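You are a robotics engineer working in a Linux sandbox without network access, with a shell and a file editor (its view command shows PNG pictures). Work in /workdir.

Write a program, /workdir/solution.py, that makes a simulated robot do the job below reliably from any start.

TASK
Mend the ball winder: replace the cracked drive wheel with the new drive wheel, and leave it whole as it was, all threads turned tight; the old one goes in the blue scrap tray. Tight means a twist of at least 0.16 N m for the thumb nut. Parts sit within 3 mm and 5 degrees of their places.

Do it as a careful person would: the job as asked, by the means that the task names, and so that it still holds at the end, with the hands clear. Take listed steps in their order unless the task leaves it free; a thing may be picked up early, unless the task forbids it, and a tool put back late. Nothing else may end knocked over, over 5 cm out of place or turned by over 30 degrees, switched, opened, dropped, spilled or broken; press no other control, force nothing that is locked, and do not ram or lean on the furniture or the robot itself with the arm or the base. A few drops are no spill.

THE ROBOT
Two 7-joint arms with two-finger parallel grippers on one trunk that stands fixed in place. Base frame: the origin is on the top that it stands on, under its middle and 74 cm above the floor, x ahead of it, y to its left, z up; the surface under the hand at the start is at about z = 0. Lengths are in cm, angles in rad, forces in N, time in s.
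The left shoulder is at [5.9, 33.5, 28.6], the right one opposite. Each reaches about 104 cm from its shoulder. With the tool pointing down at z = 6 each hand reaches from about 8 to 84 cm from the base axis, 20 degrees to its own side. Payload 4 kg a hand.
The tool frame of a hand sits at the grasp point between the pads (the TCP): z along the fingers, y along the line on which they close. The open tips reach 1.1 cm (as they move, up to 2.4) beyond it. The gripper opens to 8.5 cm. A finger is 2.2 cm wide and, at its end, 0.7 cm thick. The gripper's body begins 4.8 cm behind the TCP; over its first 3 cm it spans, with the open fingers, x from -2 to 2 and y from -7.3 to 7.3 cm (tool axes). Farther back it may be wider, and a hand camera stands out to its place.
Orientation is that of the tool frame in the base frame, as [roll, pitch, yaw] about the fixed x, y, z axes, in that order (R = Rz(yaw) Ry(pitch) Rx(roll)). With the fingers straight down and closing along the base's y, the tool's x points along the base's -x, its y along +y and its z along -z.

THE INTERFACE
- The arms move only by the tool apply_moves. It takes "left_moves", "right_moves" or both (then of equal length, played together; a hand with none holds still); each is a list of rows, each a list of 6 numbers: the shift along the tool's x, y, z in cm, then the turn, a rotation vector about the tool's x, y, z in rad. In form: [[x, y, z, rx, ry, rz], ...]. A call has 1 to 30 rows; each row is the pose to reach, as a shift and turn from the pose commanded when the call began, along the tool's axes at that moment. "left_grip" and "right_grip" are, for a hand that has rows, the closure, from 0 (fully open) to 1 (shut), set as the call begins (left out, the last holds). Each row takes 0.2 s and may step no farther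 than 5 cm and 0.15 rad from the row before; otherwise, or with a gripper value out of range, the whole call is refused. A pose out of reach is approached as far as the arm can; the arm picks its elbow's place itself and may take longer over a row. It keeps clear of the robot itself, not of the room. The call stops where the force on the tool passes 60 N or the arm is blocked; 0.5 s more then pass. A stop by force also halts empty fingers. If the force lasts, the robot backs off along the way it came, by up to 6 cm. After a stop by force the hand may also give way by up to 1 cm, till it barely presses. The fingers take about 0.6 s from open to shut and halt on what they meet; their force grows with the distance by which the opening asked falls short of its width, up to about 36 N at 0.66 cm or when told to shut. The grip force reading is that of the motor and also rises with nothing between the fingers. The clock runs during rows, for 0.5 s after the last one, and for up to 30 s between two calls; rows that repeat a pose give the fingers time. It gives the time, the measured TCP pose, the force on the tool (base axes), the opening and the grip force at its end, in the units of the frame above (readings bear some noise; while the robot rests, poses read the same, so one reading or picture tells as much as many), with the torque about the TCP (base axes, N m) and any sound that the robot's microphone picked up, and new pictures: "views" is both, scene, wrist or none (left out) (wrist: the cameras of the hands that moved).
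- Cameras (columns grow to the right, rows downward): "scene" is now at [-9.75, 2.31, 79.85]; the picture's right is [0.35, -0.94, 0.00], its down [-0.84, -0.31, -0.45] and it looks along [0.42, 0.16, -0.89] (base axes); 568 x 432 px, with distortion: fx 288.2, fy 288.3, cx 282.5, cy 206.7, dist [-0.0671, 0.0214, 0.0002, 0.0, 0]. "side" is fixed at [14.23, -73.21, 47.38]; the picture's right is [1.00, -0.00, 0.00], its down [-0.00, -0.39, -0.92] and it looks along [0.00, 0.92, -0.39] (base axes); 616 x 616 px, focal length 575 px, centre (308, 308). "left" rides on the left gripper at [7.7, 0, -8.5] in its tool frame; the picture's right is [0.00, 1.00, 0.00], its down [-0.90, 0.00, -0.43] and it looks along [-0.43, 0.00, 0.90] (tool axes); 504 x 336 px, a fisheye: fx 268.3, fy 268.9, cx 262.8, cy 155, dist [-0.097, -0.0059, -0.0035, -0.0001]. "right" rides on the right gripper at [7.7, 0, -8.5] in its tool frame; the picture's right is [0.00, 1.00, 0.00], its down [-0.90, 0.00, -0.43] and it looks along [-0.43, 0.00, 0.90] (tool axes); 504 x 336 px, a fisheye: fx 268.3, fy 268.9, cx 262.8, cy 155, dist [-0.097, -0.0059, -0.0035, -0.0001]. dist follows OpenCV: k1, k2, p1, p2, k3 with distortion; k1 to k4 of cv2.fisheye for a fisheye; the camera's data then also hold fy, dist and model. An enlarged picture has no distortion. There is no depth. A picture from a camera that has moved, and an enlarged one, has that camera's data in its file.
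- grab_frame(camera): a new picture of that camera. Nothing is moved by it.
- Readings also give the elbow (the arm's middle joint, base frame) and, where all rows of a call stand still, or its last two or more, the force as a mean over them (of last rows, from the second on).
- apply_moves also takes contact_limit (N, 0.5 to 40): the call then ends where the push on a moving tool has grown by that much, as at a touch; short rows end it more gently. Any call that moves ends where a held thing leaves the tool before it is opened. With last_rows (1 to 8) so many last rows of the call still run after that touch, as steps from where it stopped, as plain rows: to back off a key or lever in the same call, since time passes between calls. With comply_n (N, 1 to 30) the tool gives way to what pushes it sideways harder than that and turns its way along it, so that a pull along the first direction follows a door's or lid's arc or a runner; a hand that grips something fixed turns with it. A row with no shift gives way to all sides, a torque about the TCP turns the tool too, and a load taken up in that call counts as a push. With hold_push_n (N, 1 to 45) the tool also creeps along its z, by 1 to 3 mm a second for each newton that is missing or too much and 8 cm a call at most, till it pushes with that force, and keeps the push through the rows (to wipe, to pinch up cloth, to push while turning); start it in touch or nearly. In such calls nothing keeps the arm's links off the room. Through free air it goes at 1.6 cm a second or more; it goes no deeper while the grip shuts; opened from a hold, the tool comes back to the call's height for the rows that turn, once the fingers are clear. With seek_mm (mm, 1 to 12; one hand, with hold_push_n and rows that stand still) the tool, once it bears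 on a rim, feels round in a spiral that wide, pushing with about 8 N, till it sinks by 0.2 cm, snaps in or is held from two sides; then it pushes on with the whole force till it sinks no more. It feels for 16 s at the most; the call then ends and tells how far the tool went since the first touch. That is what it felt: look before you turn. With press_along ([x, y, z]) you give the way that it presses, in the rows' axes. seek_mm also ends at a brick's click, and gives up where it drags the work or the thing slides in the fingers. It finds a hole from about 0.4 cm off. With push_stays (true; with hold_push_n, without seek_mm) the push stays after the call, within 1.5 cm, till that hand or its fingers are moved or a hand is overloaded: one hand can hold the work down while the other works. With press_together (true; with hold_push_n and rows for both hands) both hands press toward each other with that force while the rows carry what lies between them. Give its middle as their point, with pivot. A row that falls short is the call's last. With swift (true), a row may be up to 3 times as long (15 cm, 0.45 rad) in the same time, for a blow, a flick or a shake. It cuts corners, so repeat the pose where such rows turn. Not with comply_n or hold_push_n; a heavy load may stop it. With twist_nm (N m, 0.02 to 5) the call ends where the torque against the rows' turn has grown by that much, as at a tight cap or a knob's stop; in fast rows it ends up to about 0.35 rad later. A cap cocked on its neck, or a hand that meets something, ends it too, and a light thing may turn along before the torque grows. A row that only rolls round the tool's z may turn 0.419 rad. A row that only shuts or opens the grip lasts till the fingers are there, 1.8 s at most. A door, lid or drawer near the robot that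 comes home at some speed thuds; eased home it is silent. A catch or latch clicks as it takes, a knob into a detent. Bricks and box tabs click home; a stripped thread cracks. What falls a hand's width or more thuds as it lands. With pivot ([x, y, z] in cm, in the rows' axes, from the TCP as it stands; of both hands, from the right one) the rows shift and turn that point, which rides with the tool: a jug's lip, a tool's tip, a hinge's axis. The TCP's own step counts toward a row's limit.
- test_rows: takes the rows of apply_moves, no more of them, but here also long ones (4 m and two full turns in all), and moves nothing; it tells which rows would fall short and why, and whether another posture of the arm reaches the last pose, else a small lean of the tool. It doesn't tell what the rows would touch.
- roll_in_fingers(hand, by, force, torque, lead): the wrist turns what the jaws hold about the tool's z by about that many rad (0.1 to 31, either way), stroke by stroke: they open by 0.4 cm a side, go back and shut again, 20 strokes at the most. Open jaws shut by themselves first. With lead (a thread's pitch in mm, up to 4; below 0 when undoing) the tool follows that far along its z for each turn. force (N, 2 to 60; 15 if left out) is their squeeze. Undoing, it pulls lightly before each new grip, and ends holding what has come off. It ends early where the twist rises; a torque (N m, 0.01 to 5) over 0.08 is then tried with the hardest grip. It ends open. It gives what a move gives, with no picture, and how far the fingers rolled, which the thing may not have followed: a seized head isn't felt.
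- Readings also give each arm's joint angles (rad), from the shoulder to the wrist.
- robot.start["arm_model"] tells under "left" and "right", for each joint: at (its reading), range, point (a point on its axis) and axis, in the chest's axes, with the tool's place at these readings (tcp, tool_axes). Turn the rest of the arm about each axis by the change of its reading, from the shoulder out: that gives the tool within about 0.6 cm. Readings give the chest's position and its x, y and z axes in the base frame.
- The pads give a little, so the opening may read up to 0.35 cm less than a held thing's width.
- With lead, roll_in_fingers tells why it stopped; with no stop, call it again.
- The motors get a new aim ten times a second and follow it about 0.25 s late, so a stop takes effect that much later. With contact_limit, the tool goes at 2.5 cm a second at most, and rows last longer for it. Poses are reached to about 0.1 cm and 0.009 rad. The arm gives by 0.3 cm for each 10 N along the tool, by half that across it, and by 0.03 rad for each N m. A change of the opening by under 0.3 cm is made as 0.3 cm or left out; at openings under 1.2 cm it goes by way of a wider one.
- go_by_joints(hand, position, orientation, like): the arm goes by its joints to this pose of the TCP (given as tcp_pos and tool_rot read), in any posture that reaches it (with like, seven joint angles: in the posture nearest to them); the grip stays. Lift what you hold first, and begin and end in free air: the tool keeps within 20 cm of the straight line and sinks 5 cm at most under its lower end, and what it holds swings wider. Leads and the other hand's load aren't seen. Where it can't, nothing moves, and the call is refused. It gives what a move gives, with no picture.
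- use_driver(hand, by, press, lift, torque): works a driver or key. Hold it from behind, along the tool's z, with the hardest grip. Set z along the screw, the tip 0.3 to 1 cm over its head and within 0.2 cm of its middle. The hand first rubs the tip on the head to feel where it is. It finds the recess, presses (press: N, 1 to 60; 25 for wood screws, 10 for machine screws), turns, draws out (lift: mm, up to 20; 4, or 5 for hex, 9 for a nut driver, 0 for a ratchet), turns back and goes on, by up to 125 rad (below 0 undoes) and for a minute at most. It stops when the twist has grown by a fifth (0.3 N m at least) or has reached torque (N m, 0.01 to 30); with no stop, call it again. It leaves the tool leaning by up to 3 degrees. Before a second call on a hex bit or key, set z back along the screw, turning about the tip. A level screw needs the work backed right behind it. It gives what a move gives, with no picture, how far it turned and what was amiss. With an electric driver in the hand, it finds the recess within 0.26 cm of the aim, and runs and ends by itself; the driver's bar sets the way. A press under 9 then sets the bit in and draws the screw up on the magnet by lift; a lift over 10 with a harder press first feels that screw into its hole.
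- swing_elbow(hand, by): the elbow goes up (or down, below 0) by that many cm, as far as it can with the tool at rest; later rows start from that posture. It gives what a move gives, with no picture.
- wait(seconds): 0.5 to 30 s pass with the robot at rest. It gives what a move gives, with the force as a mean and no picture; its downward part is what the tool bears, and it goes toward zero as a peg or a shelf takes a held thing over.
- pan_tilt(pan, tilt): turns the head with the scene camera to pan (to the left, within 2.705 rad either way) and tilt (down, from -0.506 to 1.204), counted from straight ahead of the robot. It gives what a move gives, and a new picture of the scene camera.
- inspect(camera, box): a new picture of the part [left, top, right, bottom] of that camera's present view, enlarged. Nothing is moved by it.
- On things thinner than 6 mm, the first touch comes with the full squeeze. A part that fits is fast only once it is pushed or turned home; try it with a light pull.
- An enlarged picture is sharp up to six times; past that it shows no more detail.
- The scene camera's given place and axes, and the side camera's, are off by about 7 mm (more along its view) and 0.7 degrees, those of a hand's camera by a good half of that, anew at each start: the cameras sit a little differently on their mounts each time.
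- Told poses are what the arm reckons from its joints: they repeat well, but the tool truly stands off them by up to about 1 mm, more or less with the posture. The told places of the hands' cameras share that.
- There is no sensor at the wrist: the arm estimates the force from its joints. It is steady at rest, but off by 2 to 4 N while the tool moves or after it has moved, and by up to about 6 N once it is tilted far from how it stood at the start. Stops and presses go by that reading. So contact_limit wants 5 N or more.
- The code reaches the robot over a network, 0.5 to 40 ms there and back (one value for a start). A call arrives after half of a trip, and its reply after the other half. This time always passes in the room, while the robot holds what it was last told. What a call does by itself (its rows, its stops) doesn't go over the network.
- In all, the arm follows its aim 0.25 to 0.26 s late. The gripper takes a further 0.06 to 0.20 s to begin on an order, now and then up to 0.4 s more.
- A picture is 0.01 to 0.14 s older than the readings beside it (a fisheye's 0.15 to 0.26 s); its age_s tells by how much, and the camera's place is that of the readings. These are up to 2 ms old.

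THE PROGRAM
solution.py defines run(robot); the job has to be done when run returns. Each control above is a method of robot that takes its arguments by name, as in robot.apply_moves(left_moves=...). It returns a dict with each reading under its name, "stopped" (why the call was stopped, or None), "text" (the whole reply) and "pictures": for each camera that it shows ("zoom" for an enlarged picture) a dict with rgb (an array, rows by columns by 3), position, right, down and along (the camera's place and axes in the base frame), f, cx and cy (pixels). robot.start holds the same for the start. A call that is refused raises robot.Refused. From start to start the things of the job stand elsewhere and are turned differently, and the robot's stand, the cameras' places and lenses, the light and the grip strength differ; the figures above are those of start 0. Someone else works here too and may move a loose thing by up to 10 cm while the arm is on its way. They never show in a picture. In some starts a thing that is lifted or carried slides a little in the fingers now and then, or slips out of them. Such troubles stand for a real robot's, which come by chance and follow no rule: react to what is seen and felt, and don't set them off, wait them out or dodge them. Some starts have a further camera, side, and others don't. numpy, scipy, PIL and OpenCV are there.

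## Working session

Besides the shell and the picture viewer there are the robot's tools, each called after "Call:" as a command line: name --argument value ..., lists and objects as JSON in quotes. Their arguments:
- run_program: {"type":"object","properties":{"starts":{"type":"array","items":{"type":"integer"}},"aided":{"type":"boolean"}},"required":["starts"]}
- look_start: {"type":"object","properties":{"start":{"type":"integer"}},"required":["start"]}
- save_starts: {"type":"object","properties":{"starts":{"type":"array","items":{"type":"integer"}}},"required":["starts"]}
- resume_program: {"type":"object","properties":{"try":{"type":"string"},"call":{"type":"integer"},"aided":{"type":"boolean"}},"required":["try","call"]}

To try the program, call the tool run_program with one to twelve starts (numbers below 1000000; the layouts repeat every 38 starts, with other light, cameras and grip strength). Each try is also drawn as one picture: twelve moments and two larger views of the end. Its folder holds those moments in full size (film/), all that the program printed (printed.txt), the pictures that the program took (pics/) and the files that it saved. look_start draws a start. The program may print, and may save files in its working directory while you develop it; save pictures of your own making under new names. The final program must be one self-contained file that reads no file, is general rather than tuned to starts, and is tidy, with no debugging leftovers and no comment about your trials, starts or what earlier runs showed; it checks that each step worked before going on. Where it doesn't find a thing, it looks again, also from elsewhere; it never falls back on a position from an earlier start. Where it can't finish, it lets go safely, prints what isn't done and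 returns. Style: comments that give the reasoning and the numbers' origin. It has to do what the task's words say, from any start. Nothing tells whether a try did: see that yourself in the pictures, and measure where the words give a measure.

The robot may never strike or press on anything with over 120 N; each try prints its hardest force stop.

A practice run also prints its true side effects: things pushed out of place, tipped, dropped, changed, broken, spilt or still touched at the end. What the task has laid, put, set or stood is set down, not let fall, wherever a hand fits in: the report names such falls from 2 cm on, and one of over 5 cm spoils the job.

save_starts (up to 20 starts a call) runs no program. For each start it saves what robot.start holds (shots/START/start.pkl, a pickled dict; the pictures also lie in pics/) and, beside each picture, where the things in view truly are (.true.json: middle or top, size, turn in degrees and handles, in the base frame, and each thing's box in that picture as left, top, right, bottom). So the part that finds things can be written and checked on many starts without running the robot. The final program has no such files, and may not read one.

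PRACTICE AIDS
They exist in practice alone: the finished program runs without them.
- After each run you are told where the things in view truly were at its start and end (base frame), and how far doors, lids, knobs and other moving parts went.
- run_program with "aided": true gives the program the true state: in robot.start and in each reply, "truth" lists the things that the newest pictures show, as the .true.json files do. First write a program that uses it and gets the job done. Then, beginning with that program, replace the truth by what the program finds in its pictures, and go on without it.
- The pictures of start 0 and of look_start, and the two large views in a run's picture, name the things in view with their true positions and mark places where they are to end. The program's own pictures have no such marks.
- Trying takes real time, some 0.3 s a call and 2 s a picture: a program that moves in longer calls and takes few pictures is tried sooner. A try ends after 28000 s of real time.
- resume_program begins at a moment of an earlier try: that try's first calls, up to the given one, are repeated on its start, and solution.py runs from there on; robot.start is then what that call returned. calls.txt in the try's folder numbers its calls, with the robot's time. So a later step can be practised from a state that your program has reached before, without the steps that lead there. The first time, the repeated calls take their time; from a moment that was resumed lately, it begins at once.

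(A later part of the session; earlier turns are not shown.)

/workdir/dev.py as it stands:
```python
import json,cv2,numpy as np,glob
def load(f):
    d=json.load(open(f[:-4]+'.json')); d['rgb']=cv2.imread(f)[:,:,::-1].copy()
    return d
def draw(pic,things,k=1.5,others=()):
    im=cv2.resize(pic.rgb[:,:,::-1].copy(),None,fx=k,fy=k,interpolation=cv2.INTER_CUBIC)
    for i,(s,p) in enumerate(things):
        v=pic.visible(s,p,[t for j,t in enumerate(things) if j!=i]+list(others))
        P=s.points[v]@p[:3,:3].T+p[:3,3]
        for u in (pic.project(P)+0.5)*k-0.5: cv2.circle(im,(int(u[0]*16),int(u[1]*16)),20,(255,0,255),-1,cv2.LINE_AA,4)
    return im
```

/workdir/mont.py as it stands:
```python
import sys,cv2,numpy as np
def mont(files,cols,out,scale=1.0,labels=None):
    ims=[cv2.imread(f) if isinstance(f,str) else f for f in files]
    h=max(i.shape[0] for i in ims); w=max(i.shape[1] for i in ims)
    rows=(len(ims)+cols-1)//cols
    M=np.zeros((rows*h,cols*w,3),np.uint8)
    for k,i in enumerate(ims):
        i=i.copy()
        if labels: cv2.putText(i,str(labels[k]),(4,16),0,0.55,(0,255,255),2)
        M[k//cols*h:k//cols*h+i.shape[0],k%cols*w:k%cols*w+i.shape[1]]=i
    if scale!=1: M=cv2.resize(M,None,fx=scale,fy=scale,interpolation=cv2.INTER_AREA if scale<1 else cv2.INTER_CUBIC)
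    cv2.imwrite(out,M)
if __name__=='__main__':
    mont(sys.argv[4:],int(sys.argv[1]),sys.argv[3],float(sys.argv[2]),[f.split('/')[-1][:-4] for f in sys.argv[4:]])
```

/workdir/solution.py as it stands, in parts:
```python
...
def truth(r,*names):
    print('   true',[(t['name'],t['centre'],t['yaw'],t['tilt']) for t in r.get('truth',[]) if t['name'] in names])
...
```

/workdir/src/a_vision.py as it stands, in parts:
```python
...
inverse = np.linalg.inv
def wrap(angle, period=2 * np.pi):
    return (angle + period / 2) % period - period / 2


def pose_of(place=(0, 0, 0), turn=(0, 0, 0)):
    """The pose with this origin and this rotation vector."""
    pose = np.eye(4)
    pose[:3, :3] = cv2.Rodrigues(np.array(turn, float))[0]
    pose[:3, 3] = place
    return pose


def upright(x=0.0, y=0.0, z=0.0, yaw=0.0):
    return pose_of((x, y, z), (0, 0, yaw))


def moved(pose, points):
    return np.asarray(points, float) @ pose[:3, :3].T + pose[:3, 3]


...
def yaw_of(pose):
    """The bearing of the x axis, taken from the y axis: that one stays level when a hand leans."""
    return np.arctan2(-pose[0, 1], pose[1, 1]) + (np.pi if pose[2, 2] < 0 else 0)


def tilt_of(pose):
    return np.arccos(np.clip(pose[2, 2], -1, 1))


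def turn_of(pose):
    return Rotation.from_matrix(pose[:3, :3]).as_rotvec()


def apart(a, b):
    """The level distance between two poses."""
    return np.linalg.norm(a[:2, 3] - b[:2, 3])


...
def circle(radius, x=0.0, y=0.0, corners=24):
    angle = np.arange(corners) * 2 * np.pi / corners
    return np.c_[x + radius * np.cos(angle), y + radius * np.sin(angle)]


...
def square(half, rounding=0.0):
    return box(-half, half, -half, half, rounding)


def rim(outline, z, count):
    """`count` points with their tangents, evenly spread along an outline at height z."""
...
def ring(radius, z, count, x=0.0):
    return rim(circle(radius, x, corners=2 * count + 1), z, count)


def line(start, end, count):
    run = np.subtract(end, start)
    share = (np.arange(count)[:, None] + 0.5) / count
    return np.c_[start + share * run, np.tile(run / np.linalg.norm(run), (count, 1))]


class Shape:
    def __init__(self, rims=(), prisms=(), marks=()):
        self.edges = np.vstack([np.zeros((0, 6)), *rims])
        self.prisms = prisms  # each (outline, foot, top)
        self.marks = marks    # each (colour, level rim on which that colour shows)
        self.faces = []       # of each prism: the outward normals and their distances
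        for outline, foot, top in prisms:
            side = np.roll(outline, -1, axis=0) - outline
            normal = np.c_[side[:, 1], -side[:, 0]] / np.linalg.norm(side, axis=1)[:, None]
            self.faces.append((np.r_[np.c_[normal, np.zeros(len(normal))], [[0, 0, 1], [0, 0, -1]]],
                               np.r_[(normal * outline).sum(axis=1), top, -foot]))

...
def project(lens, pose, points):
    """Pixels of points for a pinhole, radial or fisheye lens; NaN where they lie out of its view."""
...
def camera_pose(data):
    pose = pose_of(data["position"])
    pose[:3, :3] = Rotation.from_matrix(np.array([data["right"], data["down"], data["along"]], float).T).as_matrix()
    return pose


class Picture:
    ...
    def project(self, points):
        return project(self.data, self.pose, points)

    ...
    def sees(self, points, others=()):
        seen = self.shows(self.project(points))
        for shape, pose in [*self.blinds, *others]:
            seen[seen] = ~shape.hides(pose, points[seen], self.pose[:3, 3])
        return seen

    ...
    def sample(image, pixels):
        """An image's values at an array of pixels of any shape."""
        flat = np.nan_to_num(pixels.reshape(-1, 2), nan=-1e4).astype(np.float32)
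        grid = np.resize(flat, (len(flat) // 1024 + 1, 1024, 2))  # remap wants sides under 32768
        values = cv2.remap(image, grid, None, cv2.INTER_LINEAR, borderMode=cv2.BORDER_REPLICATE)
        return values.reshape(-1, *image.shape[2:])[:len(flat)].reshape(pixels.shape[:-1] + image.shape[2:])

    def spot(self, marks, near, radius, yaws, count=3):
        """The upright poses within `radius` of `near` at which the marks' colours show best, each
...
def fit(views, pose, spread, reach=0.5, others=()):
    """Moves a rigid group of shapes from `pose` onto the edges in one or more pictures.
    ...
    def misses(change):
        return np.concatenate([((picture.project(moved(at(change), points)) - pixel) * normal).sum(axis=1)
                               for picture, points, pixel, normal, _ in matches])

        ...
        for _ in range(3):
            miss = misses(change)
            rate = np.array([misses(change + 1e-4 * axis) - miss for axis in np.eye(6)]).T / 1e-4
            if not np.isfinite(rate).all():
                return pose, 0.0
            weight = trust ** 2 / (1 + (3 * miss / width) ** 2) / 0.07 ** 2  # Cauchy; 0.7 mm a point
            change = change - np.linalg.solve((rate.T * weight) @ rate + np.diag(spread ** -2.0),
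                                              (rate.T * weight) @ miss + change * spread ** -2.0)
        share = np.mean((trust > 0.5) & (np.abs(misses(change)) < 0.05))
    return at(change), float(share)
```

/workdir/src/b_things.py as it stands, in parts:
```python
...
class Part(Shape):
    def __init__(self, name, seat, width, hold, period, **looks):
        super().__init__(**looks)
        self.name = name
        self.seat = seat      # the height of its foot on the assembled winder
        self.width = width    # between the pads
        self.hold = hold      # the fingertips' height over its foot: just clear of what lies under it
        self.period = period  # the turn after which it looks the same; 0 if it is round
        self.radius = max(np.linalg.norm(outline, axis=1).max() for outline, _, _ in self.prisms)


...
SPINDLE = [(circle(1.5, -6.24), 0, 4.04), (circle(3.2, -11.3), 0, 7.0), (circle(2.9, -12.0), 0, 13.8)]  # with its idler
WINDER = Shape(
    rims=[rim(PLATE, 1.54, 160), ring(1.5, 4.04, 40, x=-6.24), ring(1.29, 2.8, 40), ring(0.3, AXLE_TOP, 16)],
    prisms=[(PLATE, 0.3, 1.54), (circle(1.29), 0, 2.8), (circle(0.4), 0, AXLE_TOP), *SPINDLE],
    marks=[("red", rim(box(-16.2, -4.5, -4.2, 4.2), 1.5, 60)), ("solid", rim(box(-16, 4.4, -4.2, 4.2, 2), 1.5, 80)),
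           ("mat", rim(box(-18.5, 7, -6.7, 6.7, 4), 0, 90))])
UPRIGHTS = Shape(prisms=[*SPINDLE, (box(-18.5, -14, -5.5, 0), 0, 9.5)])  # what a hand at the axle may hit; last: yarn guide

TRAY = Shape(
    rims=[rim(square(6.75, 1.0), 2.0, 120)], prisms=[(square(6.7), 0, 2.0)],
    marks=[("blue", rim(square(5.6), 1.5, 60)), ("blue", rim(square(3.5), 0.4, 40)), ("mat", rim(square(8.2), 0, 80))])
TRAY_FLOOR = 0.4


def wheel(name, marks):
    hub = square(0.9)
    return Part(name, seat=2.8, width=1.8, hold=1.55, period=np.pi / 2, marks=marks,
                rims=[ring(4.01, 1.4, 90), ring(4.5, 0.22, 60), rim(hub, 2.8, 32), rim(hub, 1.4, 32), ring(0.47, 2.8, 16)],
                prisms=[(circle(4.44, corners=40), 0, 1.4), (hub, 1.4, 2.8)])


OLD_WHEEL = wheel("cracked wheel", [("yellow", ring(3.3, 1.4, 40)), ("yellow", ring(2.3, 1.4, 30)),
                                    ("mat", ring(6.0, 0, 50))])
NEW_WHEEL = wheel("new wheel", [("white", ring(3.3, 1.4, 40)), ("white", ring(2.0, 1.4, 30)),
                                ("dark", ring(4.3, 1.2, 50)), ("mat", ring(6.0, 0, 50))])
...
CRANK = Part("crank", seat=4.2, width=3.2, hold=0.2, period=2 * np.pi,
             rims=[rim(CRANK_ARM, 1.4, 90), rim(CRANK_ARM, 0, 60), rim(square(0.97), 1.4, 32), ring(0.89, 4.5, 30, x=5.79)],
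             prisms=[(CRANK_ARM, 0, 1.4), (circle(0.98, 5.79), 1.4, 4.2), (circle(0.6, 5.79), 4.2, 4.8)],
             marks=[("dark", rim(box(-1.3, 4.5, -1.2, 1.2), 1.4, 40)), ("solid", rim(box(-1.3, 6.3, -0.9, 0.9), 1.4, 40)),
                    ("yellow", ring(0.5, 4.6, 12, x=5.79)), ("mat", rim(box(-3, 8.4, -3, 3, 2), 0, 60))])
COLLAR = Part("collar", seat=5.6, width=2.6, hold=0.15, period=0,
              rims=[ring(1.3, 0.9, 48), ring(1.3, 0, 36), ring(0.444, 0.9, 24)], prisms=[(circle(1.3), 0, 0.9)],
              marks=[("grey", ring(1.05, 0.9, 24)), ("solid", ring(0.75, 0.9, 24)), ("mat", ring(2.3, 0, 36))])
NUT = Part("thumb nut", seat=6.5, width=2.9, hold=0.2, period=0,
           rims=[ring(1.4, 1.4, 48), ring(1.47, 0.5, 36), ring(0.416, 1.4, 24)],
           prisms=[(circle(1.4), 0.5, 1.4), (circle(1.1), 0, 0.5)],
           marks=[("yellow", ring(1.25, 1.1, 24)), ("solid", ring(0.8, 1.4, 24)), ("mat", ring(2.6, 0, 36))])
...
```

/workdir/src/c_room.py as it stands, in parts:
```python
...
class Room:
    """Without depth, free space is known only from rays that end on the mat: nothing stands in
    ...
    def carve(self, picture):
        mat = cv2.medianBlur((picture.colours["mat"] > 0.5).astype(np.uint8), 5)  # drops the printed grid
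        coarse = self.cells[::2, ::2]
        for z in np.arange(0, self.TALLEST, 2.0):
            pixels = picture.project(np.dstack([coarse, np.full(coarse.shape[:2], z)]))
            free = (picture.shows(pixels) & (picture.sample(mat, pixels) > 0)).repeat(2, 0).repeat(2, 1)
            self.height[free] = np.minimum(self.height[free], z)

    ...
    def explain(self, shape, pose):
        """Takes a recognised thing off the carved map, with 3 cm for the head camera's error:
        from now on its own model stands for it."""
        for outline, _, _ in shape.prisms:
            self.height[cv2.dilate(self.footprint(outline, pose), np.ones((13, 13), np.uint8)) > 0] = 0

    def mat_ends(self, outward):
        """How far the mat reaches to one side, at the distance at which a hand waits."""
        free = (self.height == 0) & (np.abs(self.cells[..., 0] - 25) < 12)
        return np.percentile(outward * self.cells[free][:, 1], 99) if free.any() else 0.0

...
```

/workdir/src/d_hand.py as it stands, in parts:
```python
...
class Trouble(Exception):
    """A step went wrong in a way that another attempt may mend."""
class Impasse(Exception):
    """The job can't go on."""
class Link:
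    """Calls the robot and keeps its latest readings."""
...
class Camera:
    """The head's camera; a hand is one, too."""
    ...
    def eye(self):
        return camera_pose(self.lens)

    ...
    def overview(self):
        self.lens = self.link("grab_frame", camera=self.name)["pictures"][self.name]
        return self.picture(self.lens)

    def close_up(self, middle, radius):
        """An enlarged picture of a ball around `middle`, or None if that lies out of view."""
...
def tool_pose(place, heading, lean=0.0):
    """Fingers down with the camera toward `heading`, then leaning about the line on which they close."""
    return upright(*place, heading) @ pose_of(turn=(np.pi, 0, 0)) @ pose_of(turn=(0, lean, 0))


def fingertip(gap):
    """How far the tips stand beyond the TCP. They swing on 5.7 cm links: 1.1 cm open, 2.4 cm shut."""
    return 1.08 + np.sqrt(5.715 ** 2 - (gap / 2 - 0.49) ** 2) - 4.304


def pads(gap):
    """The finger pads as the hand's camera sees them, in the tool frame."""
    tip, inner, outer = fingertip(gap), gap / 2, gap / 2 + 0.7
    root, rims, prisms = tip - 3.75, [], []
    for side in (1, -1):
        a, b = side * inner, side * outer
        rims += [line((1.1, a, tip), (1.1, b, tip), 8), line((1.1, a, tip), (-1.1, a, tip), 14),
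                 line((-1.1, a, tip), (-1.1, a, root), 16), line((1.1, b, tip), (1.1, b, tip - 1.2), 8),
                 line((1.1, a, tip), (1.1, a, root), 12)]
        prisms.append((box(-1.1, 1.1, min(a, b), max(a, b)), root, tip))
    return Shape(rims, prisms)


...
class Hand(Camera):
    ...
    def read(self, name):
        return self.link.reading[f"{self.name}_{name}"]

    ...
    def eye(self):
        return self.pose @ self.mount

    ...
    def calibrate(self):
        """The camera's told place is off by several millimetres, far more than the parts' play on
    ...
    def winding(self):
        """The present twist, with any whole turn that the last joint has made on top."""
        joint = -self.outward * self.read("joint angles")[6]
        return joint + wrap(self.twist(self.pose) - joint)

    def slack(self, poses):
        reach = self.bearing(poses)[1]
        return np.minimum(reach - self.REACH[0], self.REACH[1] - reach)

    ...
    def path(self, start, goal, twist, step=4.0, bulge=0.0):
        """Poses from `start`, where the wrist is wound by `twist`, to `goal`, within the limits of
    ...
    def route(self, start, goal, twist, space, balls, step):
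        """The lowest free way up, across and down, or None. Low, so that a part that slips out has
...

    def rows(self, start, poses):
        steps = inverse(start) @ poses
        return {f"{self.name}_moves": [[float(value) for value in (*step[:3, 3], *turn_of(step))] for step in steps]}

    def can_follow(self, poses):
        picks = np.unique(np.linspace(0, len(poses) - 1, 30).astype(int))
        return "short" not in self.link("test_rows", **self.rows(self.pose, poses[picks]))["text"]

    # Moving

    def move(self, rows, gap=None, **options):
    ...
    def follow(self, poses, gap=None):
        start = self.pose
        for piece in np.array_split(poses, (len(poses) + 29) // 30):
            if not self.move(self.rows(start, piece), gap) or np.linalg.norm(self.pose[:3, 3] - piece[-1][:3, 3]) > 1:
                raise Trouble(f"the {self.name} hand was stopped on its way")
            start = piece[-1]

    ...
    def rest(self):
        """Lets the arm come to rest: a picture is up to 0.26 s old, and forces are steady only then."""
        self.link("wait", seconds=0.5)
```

```bash
cd /workdir; df -h . | tail -1; head -30 runs/007_start0/calls.txt | cut -c1-150; cat > src/e_scene.py <<'EOF'


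# -------------------------------------------------------------------------------------------------
# The bench: where everything is, as last seen
# -------------------------------------------------------------------------------------------------

CLEAR_FIT = 0.5  # the share of a shape's edge points that have to lie on edges for it to count as seen


class Bench:
    def __init__(self):
        self.room = Room()
        self.places = {}  # the poses of the winder, the tray and each part that lies loose
        self.stack = {}   # the pose on the winder of each part that sits on the axle

    def place_of(self, shape):
        return self.places[WINDER] @ self.stack[shape] if shape in self.stack else self.places[shape]

    def remove(self, part):
        self.places.pop(part, None)
        self.stack.pop(part, None)

    def things(self, but=()):
        return [(shape, self.place_of(shape)) for shape in (*self.places, *self.stack) if shape not in but]

    def space(self, but=()):
        uprights = [(UPRIGHTS, self.places[WINDER])] if WINDER in self.places else []
        return self.room.space(self.things(but) + uprights)

    def space_at(self, part, on_axle):
        """The space in which a part is taken or let go: what it rests on is no obstacle."""
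        return self.space(but=[part, TRAY, *([WINDER, *self.stack] if on_axle else [])])

    def group(self, shape):
        return [(shape, np.eye(4)), *(self.stack.items() if shape is WINDER else ())]

    def candidates(self, picture, shape, near, radius, count):
        marks = list(shape.marks)
        if shape is WINDER and OLD_WHEEL in self.stack:  # tells the winder's ends apart
            marks.append(("yellow", ring(3.3, OLD_WHEEL.seat + 1.4, 40)))
        if shape is WINDER and radius < 20:
            yaws = yaw_of(near) + np.arange(-0.5, 0.51, 0.1)
        else:
            yaws = yaw_of(near) + np.arange(0, {WINDER: 2 * np.pi, CRANK: 2 * np.pi, TRAY: np.pi / 2}.get(shape, 0.1), 0.13)
        return picture.spot(marks, near, radius, yaws, count)

    def match(self, picture, shape, near, radius, height_spread=0.03):
        """The best fit of an upright shape within `radius` of `near`, and its share."""
        others = self.things(but=[shape, *(self.stack if shape is WINDER else ())])
        starts = [near] + [pose for score, pose in self.candidates(picture, shape, near, radius, 2) if score > 0.35]
        fits = [fit([(picture, self.group(shape))], start, [1, 1, height_spread, 0, 0, 0.15], 0.8, others)
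                for start in starts]
        pose, share = max(fits, key=lambda result: result[1])
        return upright(*pose[:2, 3], near[2, 3], yaw_of(pose)), share

    def hub_turned(self, picture, pose, trials):
        """A wheel's pose with its square hub turned as the picture shows it. The hub has the
        wheel's own colour, so its edges are faint and several turns are tried."""
        fits = [fit([(picture, [(HUB, np.eye(4))])], pose @ upright(yaw=turn), [0.02, 0.02, 0, 0, 0, 0.1], 0.12,
                    [(WINDER, self.places[WINDER])]) for turn in trials]
        return max(fits, key=lambda result: result[1])[0]

    def look(self, camera, shape, near=None, radius=3.0):
        """Takes a close-up of the place where a thing should be, and notes where it really is.
        Gives the picture, or None if the thing isn't in it."""
        near = self.places[shape] if near is None else near
        by_hand = isinstance(camera, Hand)
        middle, size = {WINDER: ((-2, 0, 3), 9) if by_hand else ((-6, 0, 2), 12),
                        TRAY: ((0, 0, 1), 8), CRANK: ((2.5, 0, 1.5), 4.5)}.get(shape) or ((0, 0, 1), shape.radius)
        picture = camera.close_up(moved(near, middle), size + radius)
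        if picture is None:
            return None
        # A hand's camera is calibrated; the head's may be a centimetre or two off along its view.
        pose, share = self.match(picture, shape, near, radius, 0.03 if by_hand else 1.5)
        if share < CLEAR_FIT:
            return None
        if by_hand and shape in (OLD_WHEEL, NEW_WHEEL):
            pose = self.hub_turned(picture, pose, np.arange(-4, 5) * np.pi / 18)
        self.places[shape] = pose
        return picture

    def parking(self, part, hands):
        """A few free places on the mat, near the axle, that each of these hands reaches upright."""
        cells = self.room.cells
        spare = self.space().distance[0] - max(part.radius + 2, 6)  # 6 cm leave room for open fingers
        cost = np.linalg.norm(cells - self.places[WINDER][:2, 3], axis=2) - np.minimum(spare, 3)
        cost[spare < 0] = np.inf
        for hand in hands:
            out = np.linalg.norm(cells - hand.shoulder[:2], axis=2)
            cost[(out < 29) | (out > 65)] = np.inf
        places = []
        while len(places) < 4 and np.isfinite(cost.min()):
            cell = cells[np.unravel_index(cost.argmin(), cost.shape)]
            places.append(upright(*cell))
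            cost[np.linalg.norm(cells - cell, axis=2) < 6] = np.inf
        return places
EOF
cat > src/f_job.py <<'EOF'


# -------------------------------------------------------------------------------------------------
# The job
# -------------------------------------------------------------------------------------------------

OVER_AXLE = 10.4  # for the foot of a carried part: clear of the axle and of the crank's handle at 9.0
OPENING = 2.0     # how much wider than a part the fingers open
STROKE = 4.4      # rad: one turn of the wrist at the nut, well within its stops
TIGHT = 0.16      # N m, as the task asks


def turns_of(pose, period):
    """All the poses in which a part looks as it does in this one; 24 of them if it is round."""
    return np.array([pose @ upright(yaw=turn) for turn in np.arange(0, 2 * np.pi - 0.01, period or np.pi / 12)])


def grip_on(part, heading, lean):
    """The tool's pose in a part's frame. The pads' middle lies over the bore, with the lowest
    corner of their 2.2 cm wide tips at the part's holding height."""
    pad = tool_pose((0, 0, part.hold + 0.65 * np.cos(lean) + 1.1 * abs(np.sin(lean))), heading, lean)
    return pad @ pose_of((0, 0, 0.65 - fingertip(part.width)))


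class Job:
    def __init__(self, robot):
        self.link = Link(robot)
        self.head = Camera(self.link, "scene")
        self.hands = [Hand(self.link, "left"), Hand(self.link, "right")]
        self.bench = Bench()

    # Getting about

    def travel(self, hand, goal, gap=None):
        balls = hand.balls(max(hand.gap, gap or 0), hand.load, hand.hold)
        poses = hand.route(hand.pose, goal, hand.winding(), self.bench.space(), balls, 3.0 if hand.load else 4.5)
        if poses is None or not hand.can_follow(poses):
            raise Trouble(f"the {hand.name} hand has no free way")
        hand.follow(poses, gap)
        hand.rest()

    def stand_by(self, hand):
        """Takes a hand out of the way: high up and outward, but over the mat, so short of any wall."""
        if not hand.waiting:
            aside = np.clip(self.bench.room.mat_ends(hand.outward) - 15 - abs(hand.shoulder[1]), 0, 26)
            bearing = hand.outward * np.arcsin(aside / 32)
            self.travel(hand, tool_pose(hand.shoulder + (32 * np.cos(bearing), 32 * np.sin(bearing), 9), bearing))
            hand.waiting = True

    def other(self, hand):
        return self.hands[hand is self.hands[0]]

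    # Finding things

    def viewpoints(self):
        """Cameras to search with: first as they stand, then from other places."""
        yield from sorted([self.head, *self.hands], key=lambda camera: getattr(camera, "waiting", False))
        for hand in self.hands:
            if not hand.load:
                self.stand_by(hand)
        for pan in (0.6, -0.6, 0.0):
            self.link("pan_tilt", pan=pan, tilt=1.15)
            yield self.head
        for hand in self.hands:
            if not hand.load and not self.other(hand).load:
                for x, y in ((38, 33), (36, 12), (26, 0)):
                    heading = np.arctan2(hand.outward * y - hand.shoulder[1], x - hand.shoulder[0])
                    self.travel(hand, tool_pose((x, hand.outward * y, 33), heading))
                    yield hand
                self.stand_by(hand)

    def search(self, shape, near=np.eye(4), radius=75):
        """Looks for a thing in whole pictures, and checks each likely place in a close-up: wool and
        the leaflet's drawings can look alike from afar."""
        self.bench.places.pop(shape, None)
        for camera in self.viewpoints():
            picture = camera.overview()
            for score, pose in self.bench.candidates(picture, shape, near, radius, 3):
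                if score > 0.55 and self.bench.look(camera, shape, pose, 2.0):
                    self.bench.room.explain(shape, self.bench.places[shape])
                    return
        raise Impasse(f"I can't find the {shape.name}")

    def survey(self):
        for camera in (self.head, *self.hands):
            self.bench.room.carve(camera.picture(camera.lens))
        for hand in sorted(self.hands, key=lambda hand: -hand.outward * hand.pose[1, 3]):  # the outer one first
            self.stand_by(hand)
            if not (hand.calibrate() or hand.calibrate()):
                raise Impasse(f"the {hand.name} camera doesn't show its fingers")
            hand.waiting = True
        for camera in (self.head, *self.hands):
            self.bench.room.carve(camera.overview())
        self.bench.stack = {part: upright(z=part.seat) for part in (OLD_WHEEL, CRANK, COLLAR, NUT)}
        for shape in (WINDER, TRAY, NEW_WHEEL):
            self.search(shape)
EOF
cat > src/z_run.py <<'EOF'


def run(robot):
    Job(robot).survey()
EOF
python3 - <<'EOF'
s=open('/workdir/src/a_vision.py').read()
s=s.replace("""    def __init__(self, rims=(), prisms=(), marks=()):
""","""    def __init__(self, name="", rims=(), prisms=(), marks=()):
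        self.name = name
""")
s=s.replace("share = np.mean((trust > 0.5) & (np.abs(misses(change)) < 0.05))","share = np.mean(trust * (np.abs(misses(change)) < 0.05))")
open('/workdir/src/a_vision.py','w').write(s)
s=open('/workdir/src/b_things.py').read()
s=s.replace("""        super().__init__(**looks)
        self.name = name
""","""        super().__init__(name, **looks)
""")
s=s.replace('WINDER = Shape(\n','WINDER = Shape(\n    "ball winder",\n').replace('TRAY = Shape(\n','TRAY = Shape(\n    "scrap tray",\n')
s=s.replace('''def wheel(name, marks):
    hub = square(0.9)
''','''HUB = Shape(rims=[rim(square(0.9), 2.8, 48), rim(square(0.9), 1.4, 48)], prisms=[(square(0.9), 1.4, 2.8)])


def wheel(name, marks):
''').replace("rim(hub, 2.8, 32), rim(hub, 1.4, 32), ring(0.47, 2.8, 16)]","ring(0.47, 2.8, 24)]").replace("(hub, 1.4, 2.8)]","*HUB.prisms]")
s=s.replace("TRAY_FLOOR = 0.4\n\n\nHUB","TRAY_FLOOR = 0.4\n\nHUB")
open('/workdir/src/b_things.py','w').write(s)
s=open('/workdir/src/d_hand.py').read()
s=s.replace("return Shape(rims, prisms)","return Shape(rims=rims, prisms=prisms)")
open('/workdir/src/d_hand.py','w').write(s)
EOF
cat > dbg.py <<'EOF'


# ======== development only: record / replay ========
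import pickle, time, os, json, traceback, sys
def _strip(r):
    r=dict(r); r['pictures']={k:{a:b for a,b in v.items() if a!='rgb'} for k,v in (r.get('pictures') or {}).items()}
    return r
class EndOfLog(Exception): pass
class Tape:
    def __init__(s,robot,folder=None,upto=0):
        s.robot=robot; s.log=[]; s.n=0; s.upto=upto; s.folder=folder; s.t0=time.time(); s.real={}
        s.Refused=robot.Refused if robot else type('Refused',(Exception,),{})
        if folder:
            s.old=pickle.load(open(folder+'/tape.pkl','rb')); s.start=s.dress(0)
        else: s.start=robot.start
        s.log.append(s.old[0] if folder else ('start',{},_strip(s.start),None))
        s.truth={}; s.note(s.start)
    def note(s,r):
        for t in r.get('truth') or []: s.truth[t['name']]=t
    def dress(s,i):
        name,args,r,where=s.old[i]; r=_strip(r)
        f,j=where or (s.folder,i)
        for k,v in r['pictures'].items(): v['rgb']=cv2.imread(f'{f}/pics/{j:03d}_{k}.png')[:,:,::-1].copy()
        s.old[i]=(name,args,s.old[i][2],(f,j))
        return r
    def __getattr__(s,name):
        def call(**k):
            s.n+=1
            if s.n<=s.upto:
                if s.n>=len(s.old): raise EndOfLog('end')
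                if s.old[s.n][0]!=name: raise EndOfLog(f'call {s.n}: {name} instead of {s.old[s.n][0]}')
                r=s.dress(s.n); s.log.append(s.old[s.n]); s.note(r); return r
            if s.robot is None: raise EndOfLog('end')
            if s.n>1500 or time.time()-s.t0>3000: raise EndOfLog('budget')
            t=time.time(); r=getattr(s.robot,name)(**k); e=s.real.setdefault(name,[0,0.]); e[0]+=1; e[1]+=time.time()-t
            s.log.append((name,k,_strip(r),None)); s.note(r)
            if r.get('stopped'): print(f'   [{s.n}] {name} stopped: {r["stopped"][:110]}')
            if name=='test_rows' and 'short' in r['text']: print(f'   [{s.n}]',r['text'][:300])
            return r
        return call
TAPE=None
def P(p): return '(%.2f %.2f %.2f | %.1f tilt %.1f)'%(*p[:3,3],np.degrees(wrap(yaw_of(p))),np.degrees(tilt_of(p))) if p is not None else 'None'
def say(*a): print(f'[{TAPE.n}]',*a)
def trace(cls,name,show):
    if not hasattr(cls,name): return
    f=getattr(cls,name)
    def g(self,*a,**k):
        r=f(self,*a,**k); t=show(self,r,*a,**k)
        if t: say(name,t)
        return r
    setattr(cls,name,g)
TRUE={'ball winder':'ball winder base','scrap tray':'blue scrap tray','new wheel':'drive wheel','cracked wheel':'cracked drive wheel'}
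def true_of(shape):
    t=TAPE.truth.get(TRUE.get(shape.name,shape.name))
    if not t: return ''
    c=np.array(t.get('centre',t.get('top')),float); y=np.radians(t['yaw']); o={'ball winder':5.8,'crank':-2.65}.get(shape.name,0)
    return ' true (%.2f %.2f %.1f | %.0f %s)'%(c[0]+o*np.cos(y),c[1]+o*np.sin(y),c[2],t['yaw'],t.get('tilt',''))
trace(Bench,'match',lambda s,r,pic,shape,near,*a,**k: f'{shape.name} {P(r[0])} share {r[1]:.2f} moved {apart(r[0],near):.2f}'+true_of(shape))
trace(Bench,'hub_turned',lambda s,r,*a: P(r))
trace(Hand,'calibrate',lambda s,r: f'{s.name} {r} {s.mount[:3,3].round(3)} {turn_of(s.mount).round(4)}')
_run=run
def run(robot):
    global TAPE
    TAPE=Tape(robot,*RESUME)
    try: (MAIN or _run)(TAPE)
    except EndOfLog as e: print('ended:',e)
    except Exception: traceback.print_exc(file=sys.stdout)
    finally:
        if robot is not None: pickle.dump(TAPE.log,open('tape.pkl','wb'))
        print('calls',TAPE.n,'sim',[r[2]['time'] for r in TAPE.log if 'time' in r[2]][-1],'real',round(time.time()-TAPE.t0),{k:(a,round(b)) for k,(a,b) in TAPE.real.items()})
RESUME=(); MAIN=None
EOF
cat > build.sh <<'EOF'
#!/bin/bash
# build.sh            -> final program;  build.sh dbg [extra.py] -> with recorder
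cd /workdir; cat src/[a-z]_*.py > solution.py
if [ "$1" = dbg ]; then cat dbg.py >> solution.py; [ -n "$2" ] && cat $2 >> solution.py; fi
python3 -c "import ast;ast.parse(open('solution.py').read())"
EOF
chmod +x build.sh
cat > x_collect.py <<'EOF'
def MAIN(robot):
    j=Job(robot); print('exists',os.path.exists('/workdir/runs'),os.getcwd())
    try: j.survey()
    except Impasse as e: print('IMPASSE',e)
    t=robot.truth; W=upright(*t['thumb nut']['centre'][:2],0,np.radians(t['ball winder base']['yaw'])); j.bench.places[WINDER]=W
    h=max(j.hands,key=lambda h:h.slack(tool_pose((*W[:2,3],10),0)))
    for tw,z in ((-1.57,15),(0,15),(1.57,15),(1.57,22)):
        b=h.bearing(tool_pose((*W[:2,3],z),0))[0]
        j.travel(h,tool_pose((*W[:2,3],z),b+tw),4.9); j.bench.look(h,WINDER)
        say('told mount',(inverse(h.pose)@camera_pose(robot.log[-1][2]['pictures']['zoom']))[:3,3].round(3))
EOF
./build.sh dbg x_collect.py
```

```text
/dev/vda        252G  1.5G   80G   2% /
1 1.6 s apply_moves
2 2.7 s apply_moves
3 2.7 s inspect
4 5.6 s apply_moves
5 5.6 s inspect
6 5.7 s test_rows
7 7.7 s apply_moves
8 10.4 s apply_moves
9 11.4 s wait
10 11.4 s grab_frame
11 11.5 s inspect
12 14.0 s apply_moves
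13 15.0 s wait
14 15.0 s inspect
15 17.5 s apply_moves
16 18.6 s wait
17 18.6 s inspect
18 21.3 s apply_moves
19 22.3 s wait
20 22.3 s inspect
21 23.2 s apply_moves
22 23.9 s apply_moves
23 25.0 s apply_moves
24 28.9 s apply_moves
25 29.8 s apply_moves
26 33.7 s apply_moves
27 34.7 s wait
28 34.7 s inspect
29 35.9 s apply_moves
30 39.5 s apply_moves
```

Call:
run_program --starts '[0,5]' --aided true

```text
start 0: the program ran to its end; ended at 8 s after 8 calls; force stops 0; side effects: none; picture: runs/012_start0/film.png
truly, at the start (base frame, cm): ball winder base middle [21.0, 12.3, 6.9], turned -40.0 degrees; drive wheel middle [14.3, -16.3, 1.4], turned 150.0 degrees; crank middle [27.4, 6.8, 6.6], turned -40.0 degrees; collar middle [25.4, 8.5, 6.1], turned -40.0 degrees; thumb nut middle [25.4, 8.5, 7.2], turned -40.0 degrees; cracked drive wheel middle [25.4, 8.5, 4.2], turned -40.0 degrees; blue scrap tray top [20.2, 35.0, 0.4], turned -90.0 degrees; wound wool ball middle [55.5, 60.0, 3.2], turned 10.0 degrees; wound wool ball middle [46.5, 43.0, 3.2], turned -40.0 degrees; wound wool ball middle [28.5, 58.0, 3.2], turned -90.0 degrees; leaflet middle [52.1, 5.0, 13.3], turned -84.0 degrees
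truly, at the end (base frame, cm): ball winder base middle [21.0, 12.3, 6.9], turned -40.0 degrees; drive wheel middle [14.3, -16.3, 1.4], turned 150.0 degrees; crank middle [27.4, 6.8, 6.6], turned -40.0 degrees; collar middle [25.4, 8.5, 6.1], turned -40.0 degrees; thumb nut middle [25.4, 8.5, 7.2], turned -40.0 degrees; cracked drive wheel middle [25.4, 8.5, 4.2], turned -40.0 degrees; blue scrap tray top [20.2, 35.0, 0.4], turned -90.0 degrees; leaflet middle [52.1, 5.0, 13.3], turned -84.0 degrees; wound wool ball middle [28.5, 58.0, 3.2], turned -90.0 degrees; wound wool ball middle [46.5, 43.0, 3.2], turned -40.0 degrees; scrap tray middle [20.2, 35.0, 1.0], turned -90.0 degrees; wound wool ball middle [55.5, 60.0, 3.2], turned 10.0 degrees
exists True /workdir/runs/012_start0
[7] calibrate left True [ 7.132  0.084 -7.353] [-0.3471 -0.3441  1.543 ]
   [8] right hand would fall short: row 24, 25, 26 (row 24: joint 6, 7 at its end (1 is at the shoulder); short by 0.7 cm and 2.147 rad; another posture of the arm reaches the last pose)
Traceback (most recent call last):
  File "solution.py", line 947, in run
    try: (MAIN or _run)(TAPE)
         ~~~~~~~~~~~~~~^^^^^^
  File "solution.py", line 956, in MAIN
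    try: j.survey()
         ~~~~~~~~^^
  File "solution.py", line 870, in survey
    self.stand_by(hand)
    ~~~~~~~~~~~~~^^^^^^
  File "solution.py", line 829, in stand_by
    self.travel(hand, tool_pose(hand.shoulder + (32 * np.cos(bearing), 32 * np.sin(bearing), 9), bearing))
    ~~~~~~~~~~~^^^^^^^^^^^^^^^^^^^^^^^^^^^^^^^^^^^^^^^^^^^^^^^^^^^^^^^^^^^^^^^^^^^^^^^^^^^^^^^^^^^^^^^^^^^
  File "solution.py", line 820, in travel
    raise Trouble(f"the {hand.name} hand has no free way")
<run_path>.Trouble: the right hand has no free way
calls 8 sim 7.7 real 7 {'test_rows': (2, 1), 'apply_moves': (3, 4), 'wait': (1, 1), 'inspect': (2, 1)}

start 5: the program ran to its end; ended at 8 s after 8 calls; force stops 0; side effects: none; picture: runs/012_start5/film.png
truly, at the start (base frame, cm): ball winder base middle [12.5, 4.7, 6.9], turned 83.0 degrees; drive wheel middle [22.7, 33.5, 1.4], turned -6.0 degrees; crank middle [13.5, 13.0, 6.6], turned 83.0 degrees; collar middle [13.2, 10.4, 6.1], turned 83.0 degrees; thumb nut middle [13.2, 10.4, 7.2], turned 83.0 degrees; cracked drive wheel middle [13.2, 10.4, 4.2], turned 83.0 degrees; blue scrap tray top [4.8, -20.0, 0.4], turned 90.0 degrees
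truly, at the end (base frame, cm): ball winder base middle [12.5, 4.7, 6.9], turned 83.0 degrees; drive wheel middle [22.7, 33.5, 1.4], turned -6.0 degrees; crank middle [13.5, 13.0, 6.6], turned 83.0 degrees; collar middle [13.2, 10.4, 6.1], turned 83.0 degrees; thumb nut middle [13.2, 10.4, 7.2], turned 83.0 degrees; cracked drive wheel middle [13.2, 10.4, 4.2], turned 83.0 degrees; blue scrap tray top [4.8, -20.0, 0.4], turned 90.0 degrees; wound wool ball middle [-3.5, 63.0, 3.2], turned -120.0 degrees
exists True /workdir/runs/012_start5
[7] calibrate left True [ 7.815 -0.126 -8.099] [-0.3461 -0.347   1.5454]
   [8] right hand would fall short: row 24, 25 (row 24: joint 6, 7 at its end (1 is at the shoulder); short by 0.7 cm and 2.094 rad; another posture of the arm reaches the last pose)
Traceback (most recent call last):
  File "solution.py", line 947, in run
    try: (MAIN or _run)(TAPE)
         ~~~~~~~~~~~~~~^^^^^^
  File "solution.py", line 956, in MAIN
    try: j.survey()
         ~~~~~~~~^^
  File "solution.py", line 870, in survey
    self.stand_by(hand)
    ~~~~~~~~~~~~~^^^^^^
  File "solution.py", line 829, in stand_by
    self.travel(hand, tool_pose(hand.shoulder + (32 * np.cos(bearing), 32 * np.sin(bearing), 9), bearing))
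    ~~~~~~~~~~~^^^^^^^^^^^^^^^^^^^^^^^^^^^^^^^^^^^^^^^^^^^^^^^^^^^^^^^^^^^^^^^^^^^^^^^^^^^^^^^^^^^^^^^^^^^
  File "solution.py", line 820, in travel
    raise Trouble(f"the {hand.name} hand has no free way")
<run_path>.Trouble: the right hand has no free way
calls 8 sim 7.3 real 7 {'test_rows': (2, 1), 'apply_moves': (3, 4), 'wait': (1, 1), 'inspect': (2, 1)}
```

```bash
cd /workdir; cat > off.py <<'EOF'
# offline helpers
import glob
exec(''.join(open(f).read() for f in sorted(glob.glob('src/[a-z]_*.py'))))
import pickle,json,sys
from mont import mont
def tape(run): return pickle.load(open(f'runs/{run}/tape.pkl','rb'))
def data(run,T,i,k=None):
    r=T[i][2]; k=k or list(r['pictures'])[0]; d=dict(r['pictures'][k]); f,j=T[i][3] or (f'runs/{run}',i)
    d['rgb']=cv2.imread(f'{f}/pics/{j:03d}_{k}.png')[:,:,::-1].copy(); return d
def reading(T,i):
    while 'left_tcp_pos' not in T[i][2]: i-=1
    return T[i][2]
def tool(T,i,h):
    r=reading(T,i); return pose_of(r[h+'_tcp_pos'],Rotation.from_euler('xyz',r[h+'_tool_rot']).as_rotvec())
def draw(pic,things,k=1.0,others=()):
    im=cv2.resize(pic.data['rgb'][:,:,::-1].copy(),None,fx=k,fy=k,interpolation=cv2.INTER_CUBIC)
    for s,p in things:
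        Pn=moved(p,s.edges[:,:3]); v=pic.sees(Pn,[*things,*others])
        for u in (pic.project(Pn[v])+0.5)*k-0.5: cv2.circle(im,(int(u[0]*16),int(u[1]*16)),18,(255,0,255),-1,cv2.LINE_AA,4)
    return im
EOF
python3 - <<'EOF'
exec(open('/workdir/off.py').read())
ims=[]
for run,m in (('012_start0',pose_of([7.132,0.084,-7.353],[-0.3471,-0.3441,1.543])),('012_start5',pose_of([7.815,-0.126,-8.099],[-0.3461,-0.347,1.5454]))):
    T=tape(run); print([t[0] for t in T])
    for i in (5,7):
        d=data(run,T,i); t=tool(T,i,'left'); print((inverse(t)@camera_pose(d))[:3,3].round(3),(inverse(tool(T,0,'left'))@camera_pose(data(run,T,0,'left')))[:3,3].round(3),reading(T,i)['left_finger_gap'],d['age_s'],T[i][2].keys())
        ims.append(draw(Picture(d,t@m),[(pads(reading(T,i)['left_finger_gap']),t)]))
mont(ims,4,'v/m.png',0.95)
EOF
```

```text
['start', 'test_rows', 'apply_moves', 'wait', 'apply_moves', 'inspect', 'apply_moves', 'inspect', 'test_rows'][ WARN:0@0.204] global loadsave.cpp:275 findDecoder imread_('runs/012_start0/pics/005_zoom.png'): can't open/read file: check file path/integrity
Traceback (most recent call last):
  File "<stdin>", line 6, in <module>
  File "<string>", line 9, in data
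TypeError: 'NoneType' object is not subscriptable
```

View /workdir/v/m.png

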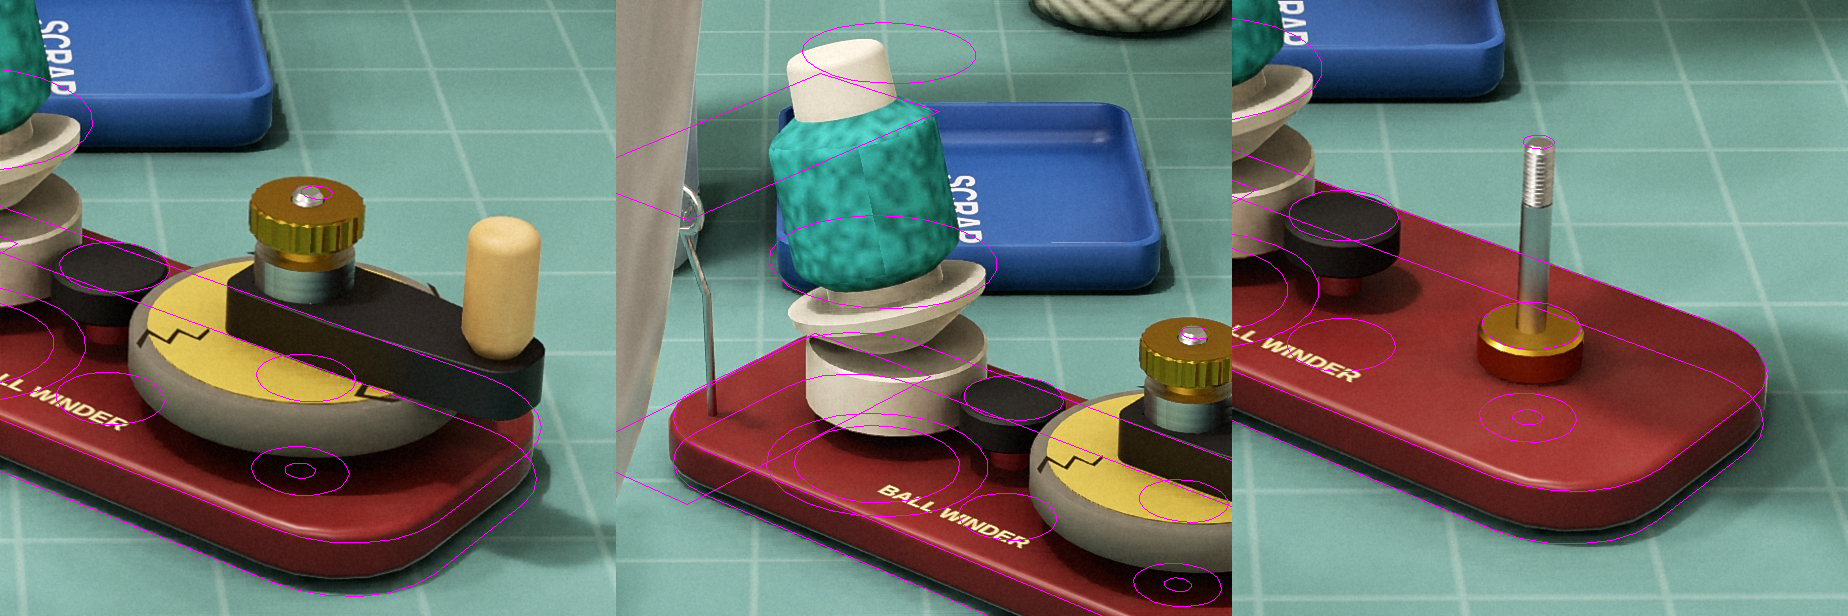

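```bash
cd /workdir; ls runs/012_start0/pics; cat runs/012_start0/calls.txt; ls runs/007_start0/pics | head -20
```

```text
000_left.json
000_left.png
000_right.json
000_right.png
000_scene.json
000_scene.png
000_side.json
000_side.png
006_zoom.json
006_zoom.png
008_zoom.json
008_zoom.png
1 0.3 s test_rows
2 4.6 s apply_moves
3 5.6 s wait
4 6.8 s apply_moves
5 6.8 s inspect
6 7.7 s apply_moves
7 7.7 s inspect
8 7.9 s test_rows
000_left.json
000_left.png
000_right.json
000_right.png
000_scene.json
000_scene.png
000_side.json
000_side.png
003_zoom.json
003_zoom.png
006_zoom.json
006_zoom.png
012_right.json
012_right.png
013_zoom.json
013_zoom.png
016_zoom.json
016_zoom.png
020_zoom.json
020_zoom.png
```

```bash
cd /workdir; python3 - <<'EOF'
s=open('dbg.py').read()
s=s.replace("{k:{a:b for a,b in v.items() if a!='rgb'} for k,v","{k:dict(v,rgb=cv2.imencode('.png',np.ascontiguousarray(v['rgb']),[cv2.IMWRITE_PNG_COMPRESSION,1])[1]) for k,v")
a=s.index("    def dress(s,i):"); b=s.index("    def __getattr__")
s=s[:a]+"""    def dress(s,i):
        r=dict(s.old[i][2]); r['pictures']={k:dict(v,rgb=cv2.imdecode(v['rgb'],1)) for k,v in r['pictures'].items()}
        return r
"""+s[b:]
open('dbg.py','w').write(s)
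s=open('off.py').read()
a=s.index("    r=T[i][2]; k=k or"); b=s.index("def reading")
s=s[:a]+"    r=T[i][2]; d=r['pictures'][k or list(r['pictures'])[0]]; return dict(d,rgb=cv2.imdecode(d['rgb'],1))\n"+s[b:]
open('off.py','w').write(s)
s=open('src/d_hand.py').read()
a=s.index("    def rows(self, start, poses):"); b=s.index("    def can_follow")
s=s[:a]+'''    def rows(self, start, poses):
        rows, last = [], np.zeros(3)
        for step in inverse(start) @ poses:
            turn = turn_of(step)
            beyond = turn * (1 - 2 * np.pi / max(np.linalg.norm(turn), 1e-9))  # the same turn, the long way round
            last = beyond if turn @ last < -4 else turn
            rows.append([float(value) for value in (*step[:3, 3], *last)])
        return {f"{self.name}_moves": rows}

'''+s[b:]
s=s.replace("last = beyond if turn @ last < -4 else turn","last = min(turn, beyond, key=lambda option: np.linalg.norm(option - last))")
s=s.replace("(len(poses) + 29) // 30","(len(poses) + 21) // 22")
open('src/d_hand.py','w').write(s)
EOF
python3 - <<'EOF'
exec(open('/workdir/off.py').read())
from dev import load
ims=[]
for run,m in (('012_start0',pose_of([7.132,0.084,-7.353],[-0.3471,-0.3441,1.543])),('012_start5',pose_of([7.815,-0.126,-8.099],[-0.3461,-0.347,1.5454]))):
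    T=tape(run)
    for i in (5,7):
        d=load(f'runs/{run}/pics/{i+1:03d}_zoom.png'); t=tool(T,i,'left'); print((inverse(t)@camera_pose(d))[:3,3].round(3),(inverse(tool(T,0,'left'))@camera_pose(T[0][2]['pictures']['left']))[:3,3].round(3),reading(T,i)['left_finger_gap'],d['age_s'],T[i][2].keys())
        ims.append(draw(Picture(d,t@m),[(pads(reading(T,i)['left_finger_gap']),t)]))
mont(ims,4,'v/m.png',0.95)
EOF
```

```text
[ 7.651  0.07  -8.518] [ 7.691 -0.078 -8.518] 5.52 0.219 dict_keys(['stopped', 'text', '2.12 times; it has an f, cx and cy of its own', 'truth', 'pictures'])
[ 7.645  0.063 -8.528] [ 7.691 -0.078 -8.518] 1.85 0.227 dict_keys(['stopped', 'text', '4.29 times; it has an f, cx and cy of its own', 'truth', 'pictures'])
[ 7.675  0.054 -8.48 ] [ 7.65  -0.084 -8.51 ] 5.53 0.196 dict_keys(['stopped', 'text', '2.11 times; it has an f, cx and cy of its own', 'truth', 'pictures'])
[ 7.675  0.054 -8.48 ] [ 7.65  -0.084 -8.51 ] 1.85 0.177 dict_keys(['stopped', 'text', '4.30 times; it has an f, cx and cy of its own', 'truth', 'pictures'])
```

View /workdir/v/m.png

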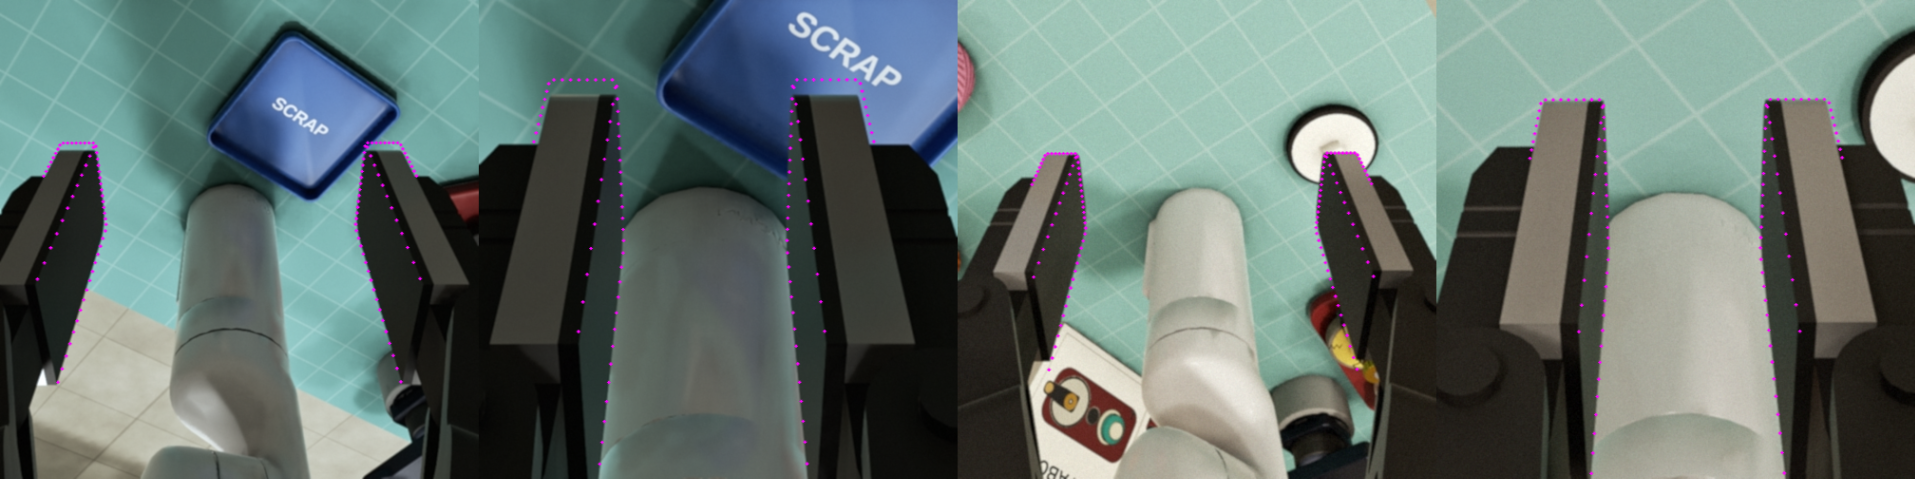

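```bash
cd /workdir; python3 - <<'EOF'
exec(open('/workdir/off.py').read())
from dev import load
run,m=('012_start5',pose_of([7.815,-0.126,-8.099],[-0.3461,-0.347,1.5454])); T=tape(run); ims=[]
for i in (5,7):
    d=load(f'runs/{run}/pics/{i+1:03d}_zoom.png'); p=Picture(d,m); g=reading(T,i)['left_finger_gap']
    for s in (1,-1):
        Z,Y=np.mgrid[0.5:-5:-0.01,-0.5:2.5:0.01]
        im=p.sample(d['rgb'],p.project(np.dstack([np.full(Y.shape,1.1),s*(g/2+Y),fingertip(g)+Z])))
        im=(255*(im[:,:,::-1]/255.)**0.6).astype(np.uint8).copy()
        for y in range(0,300,50): cv2.line(im,(y,0),(y,12),(0,0,255))
        for z in range(0,550,50): cv2.line(im,(0,z),(12,z),(0,0,255))
        ims.append(im)
mont(ims,4,'v/m.png',1.3)
EOF
```

```text
(no output)
```

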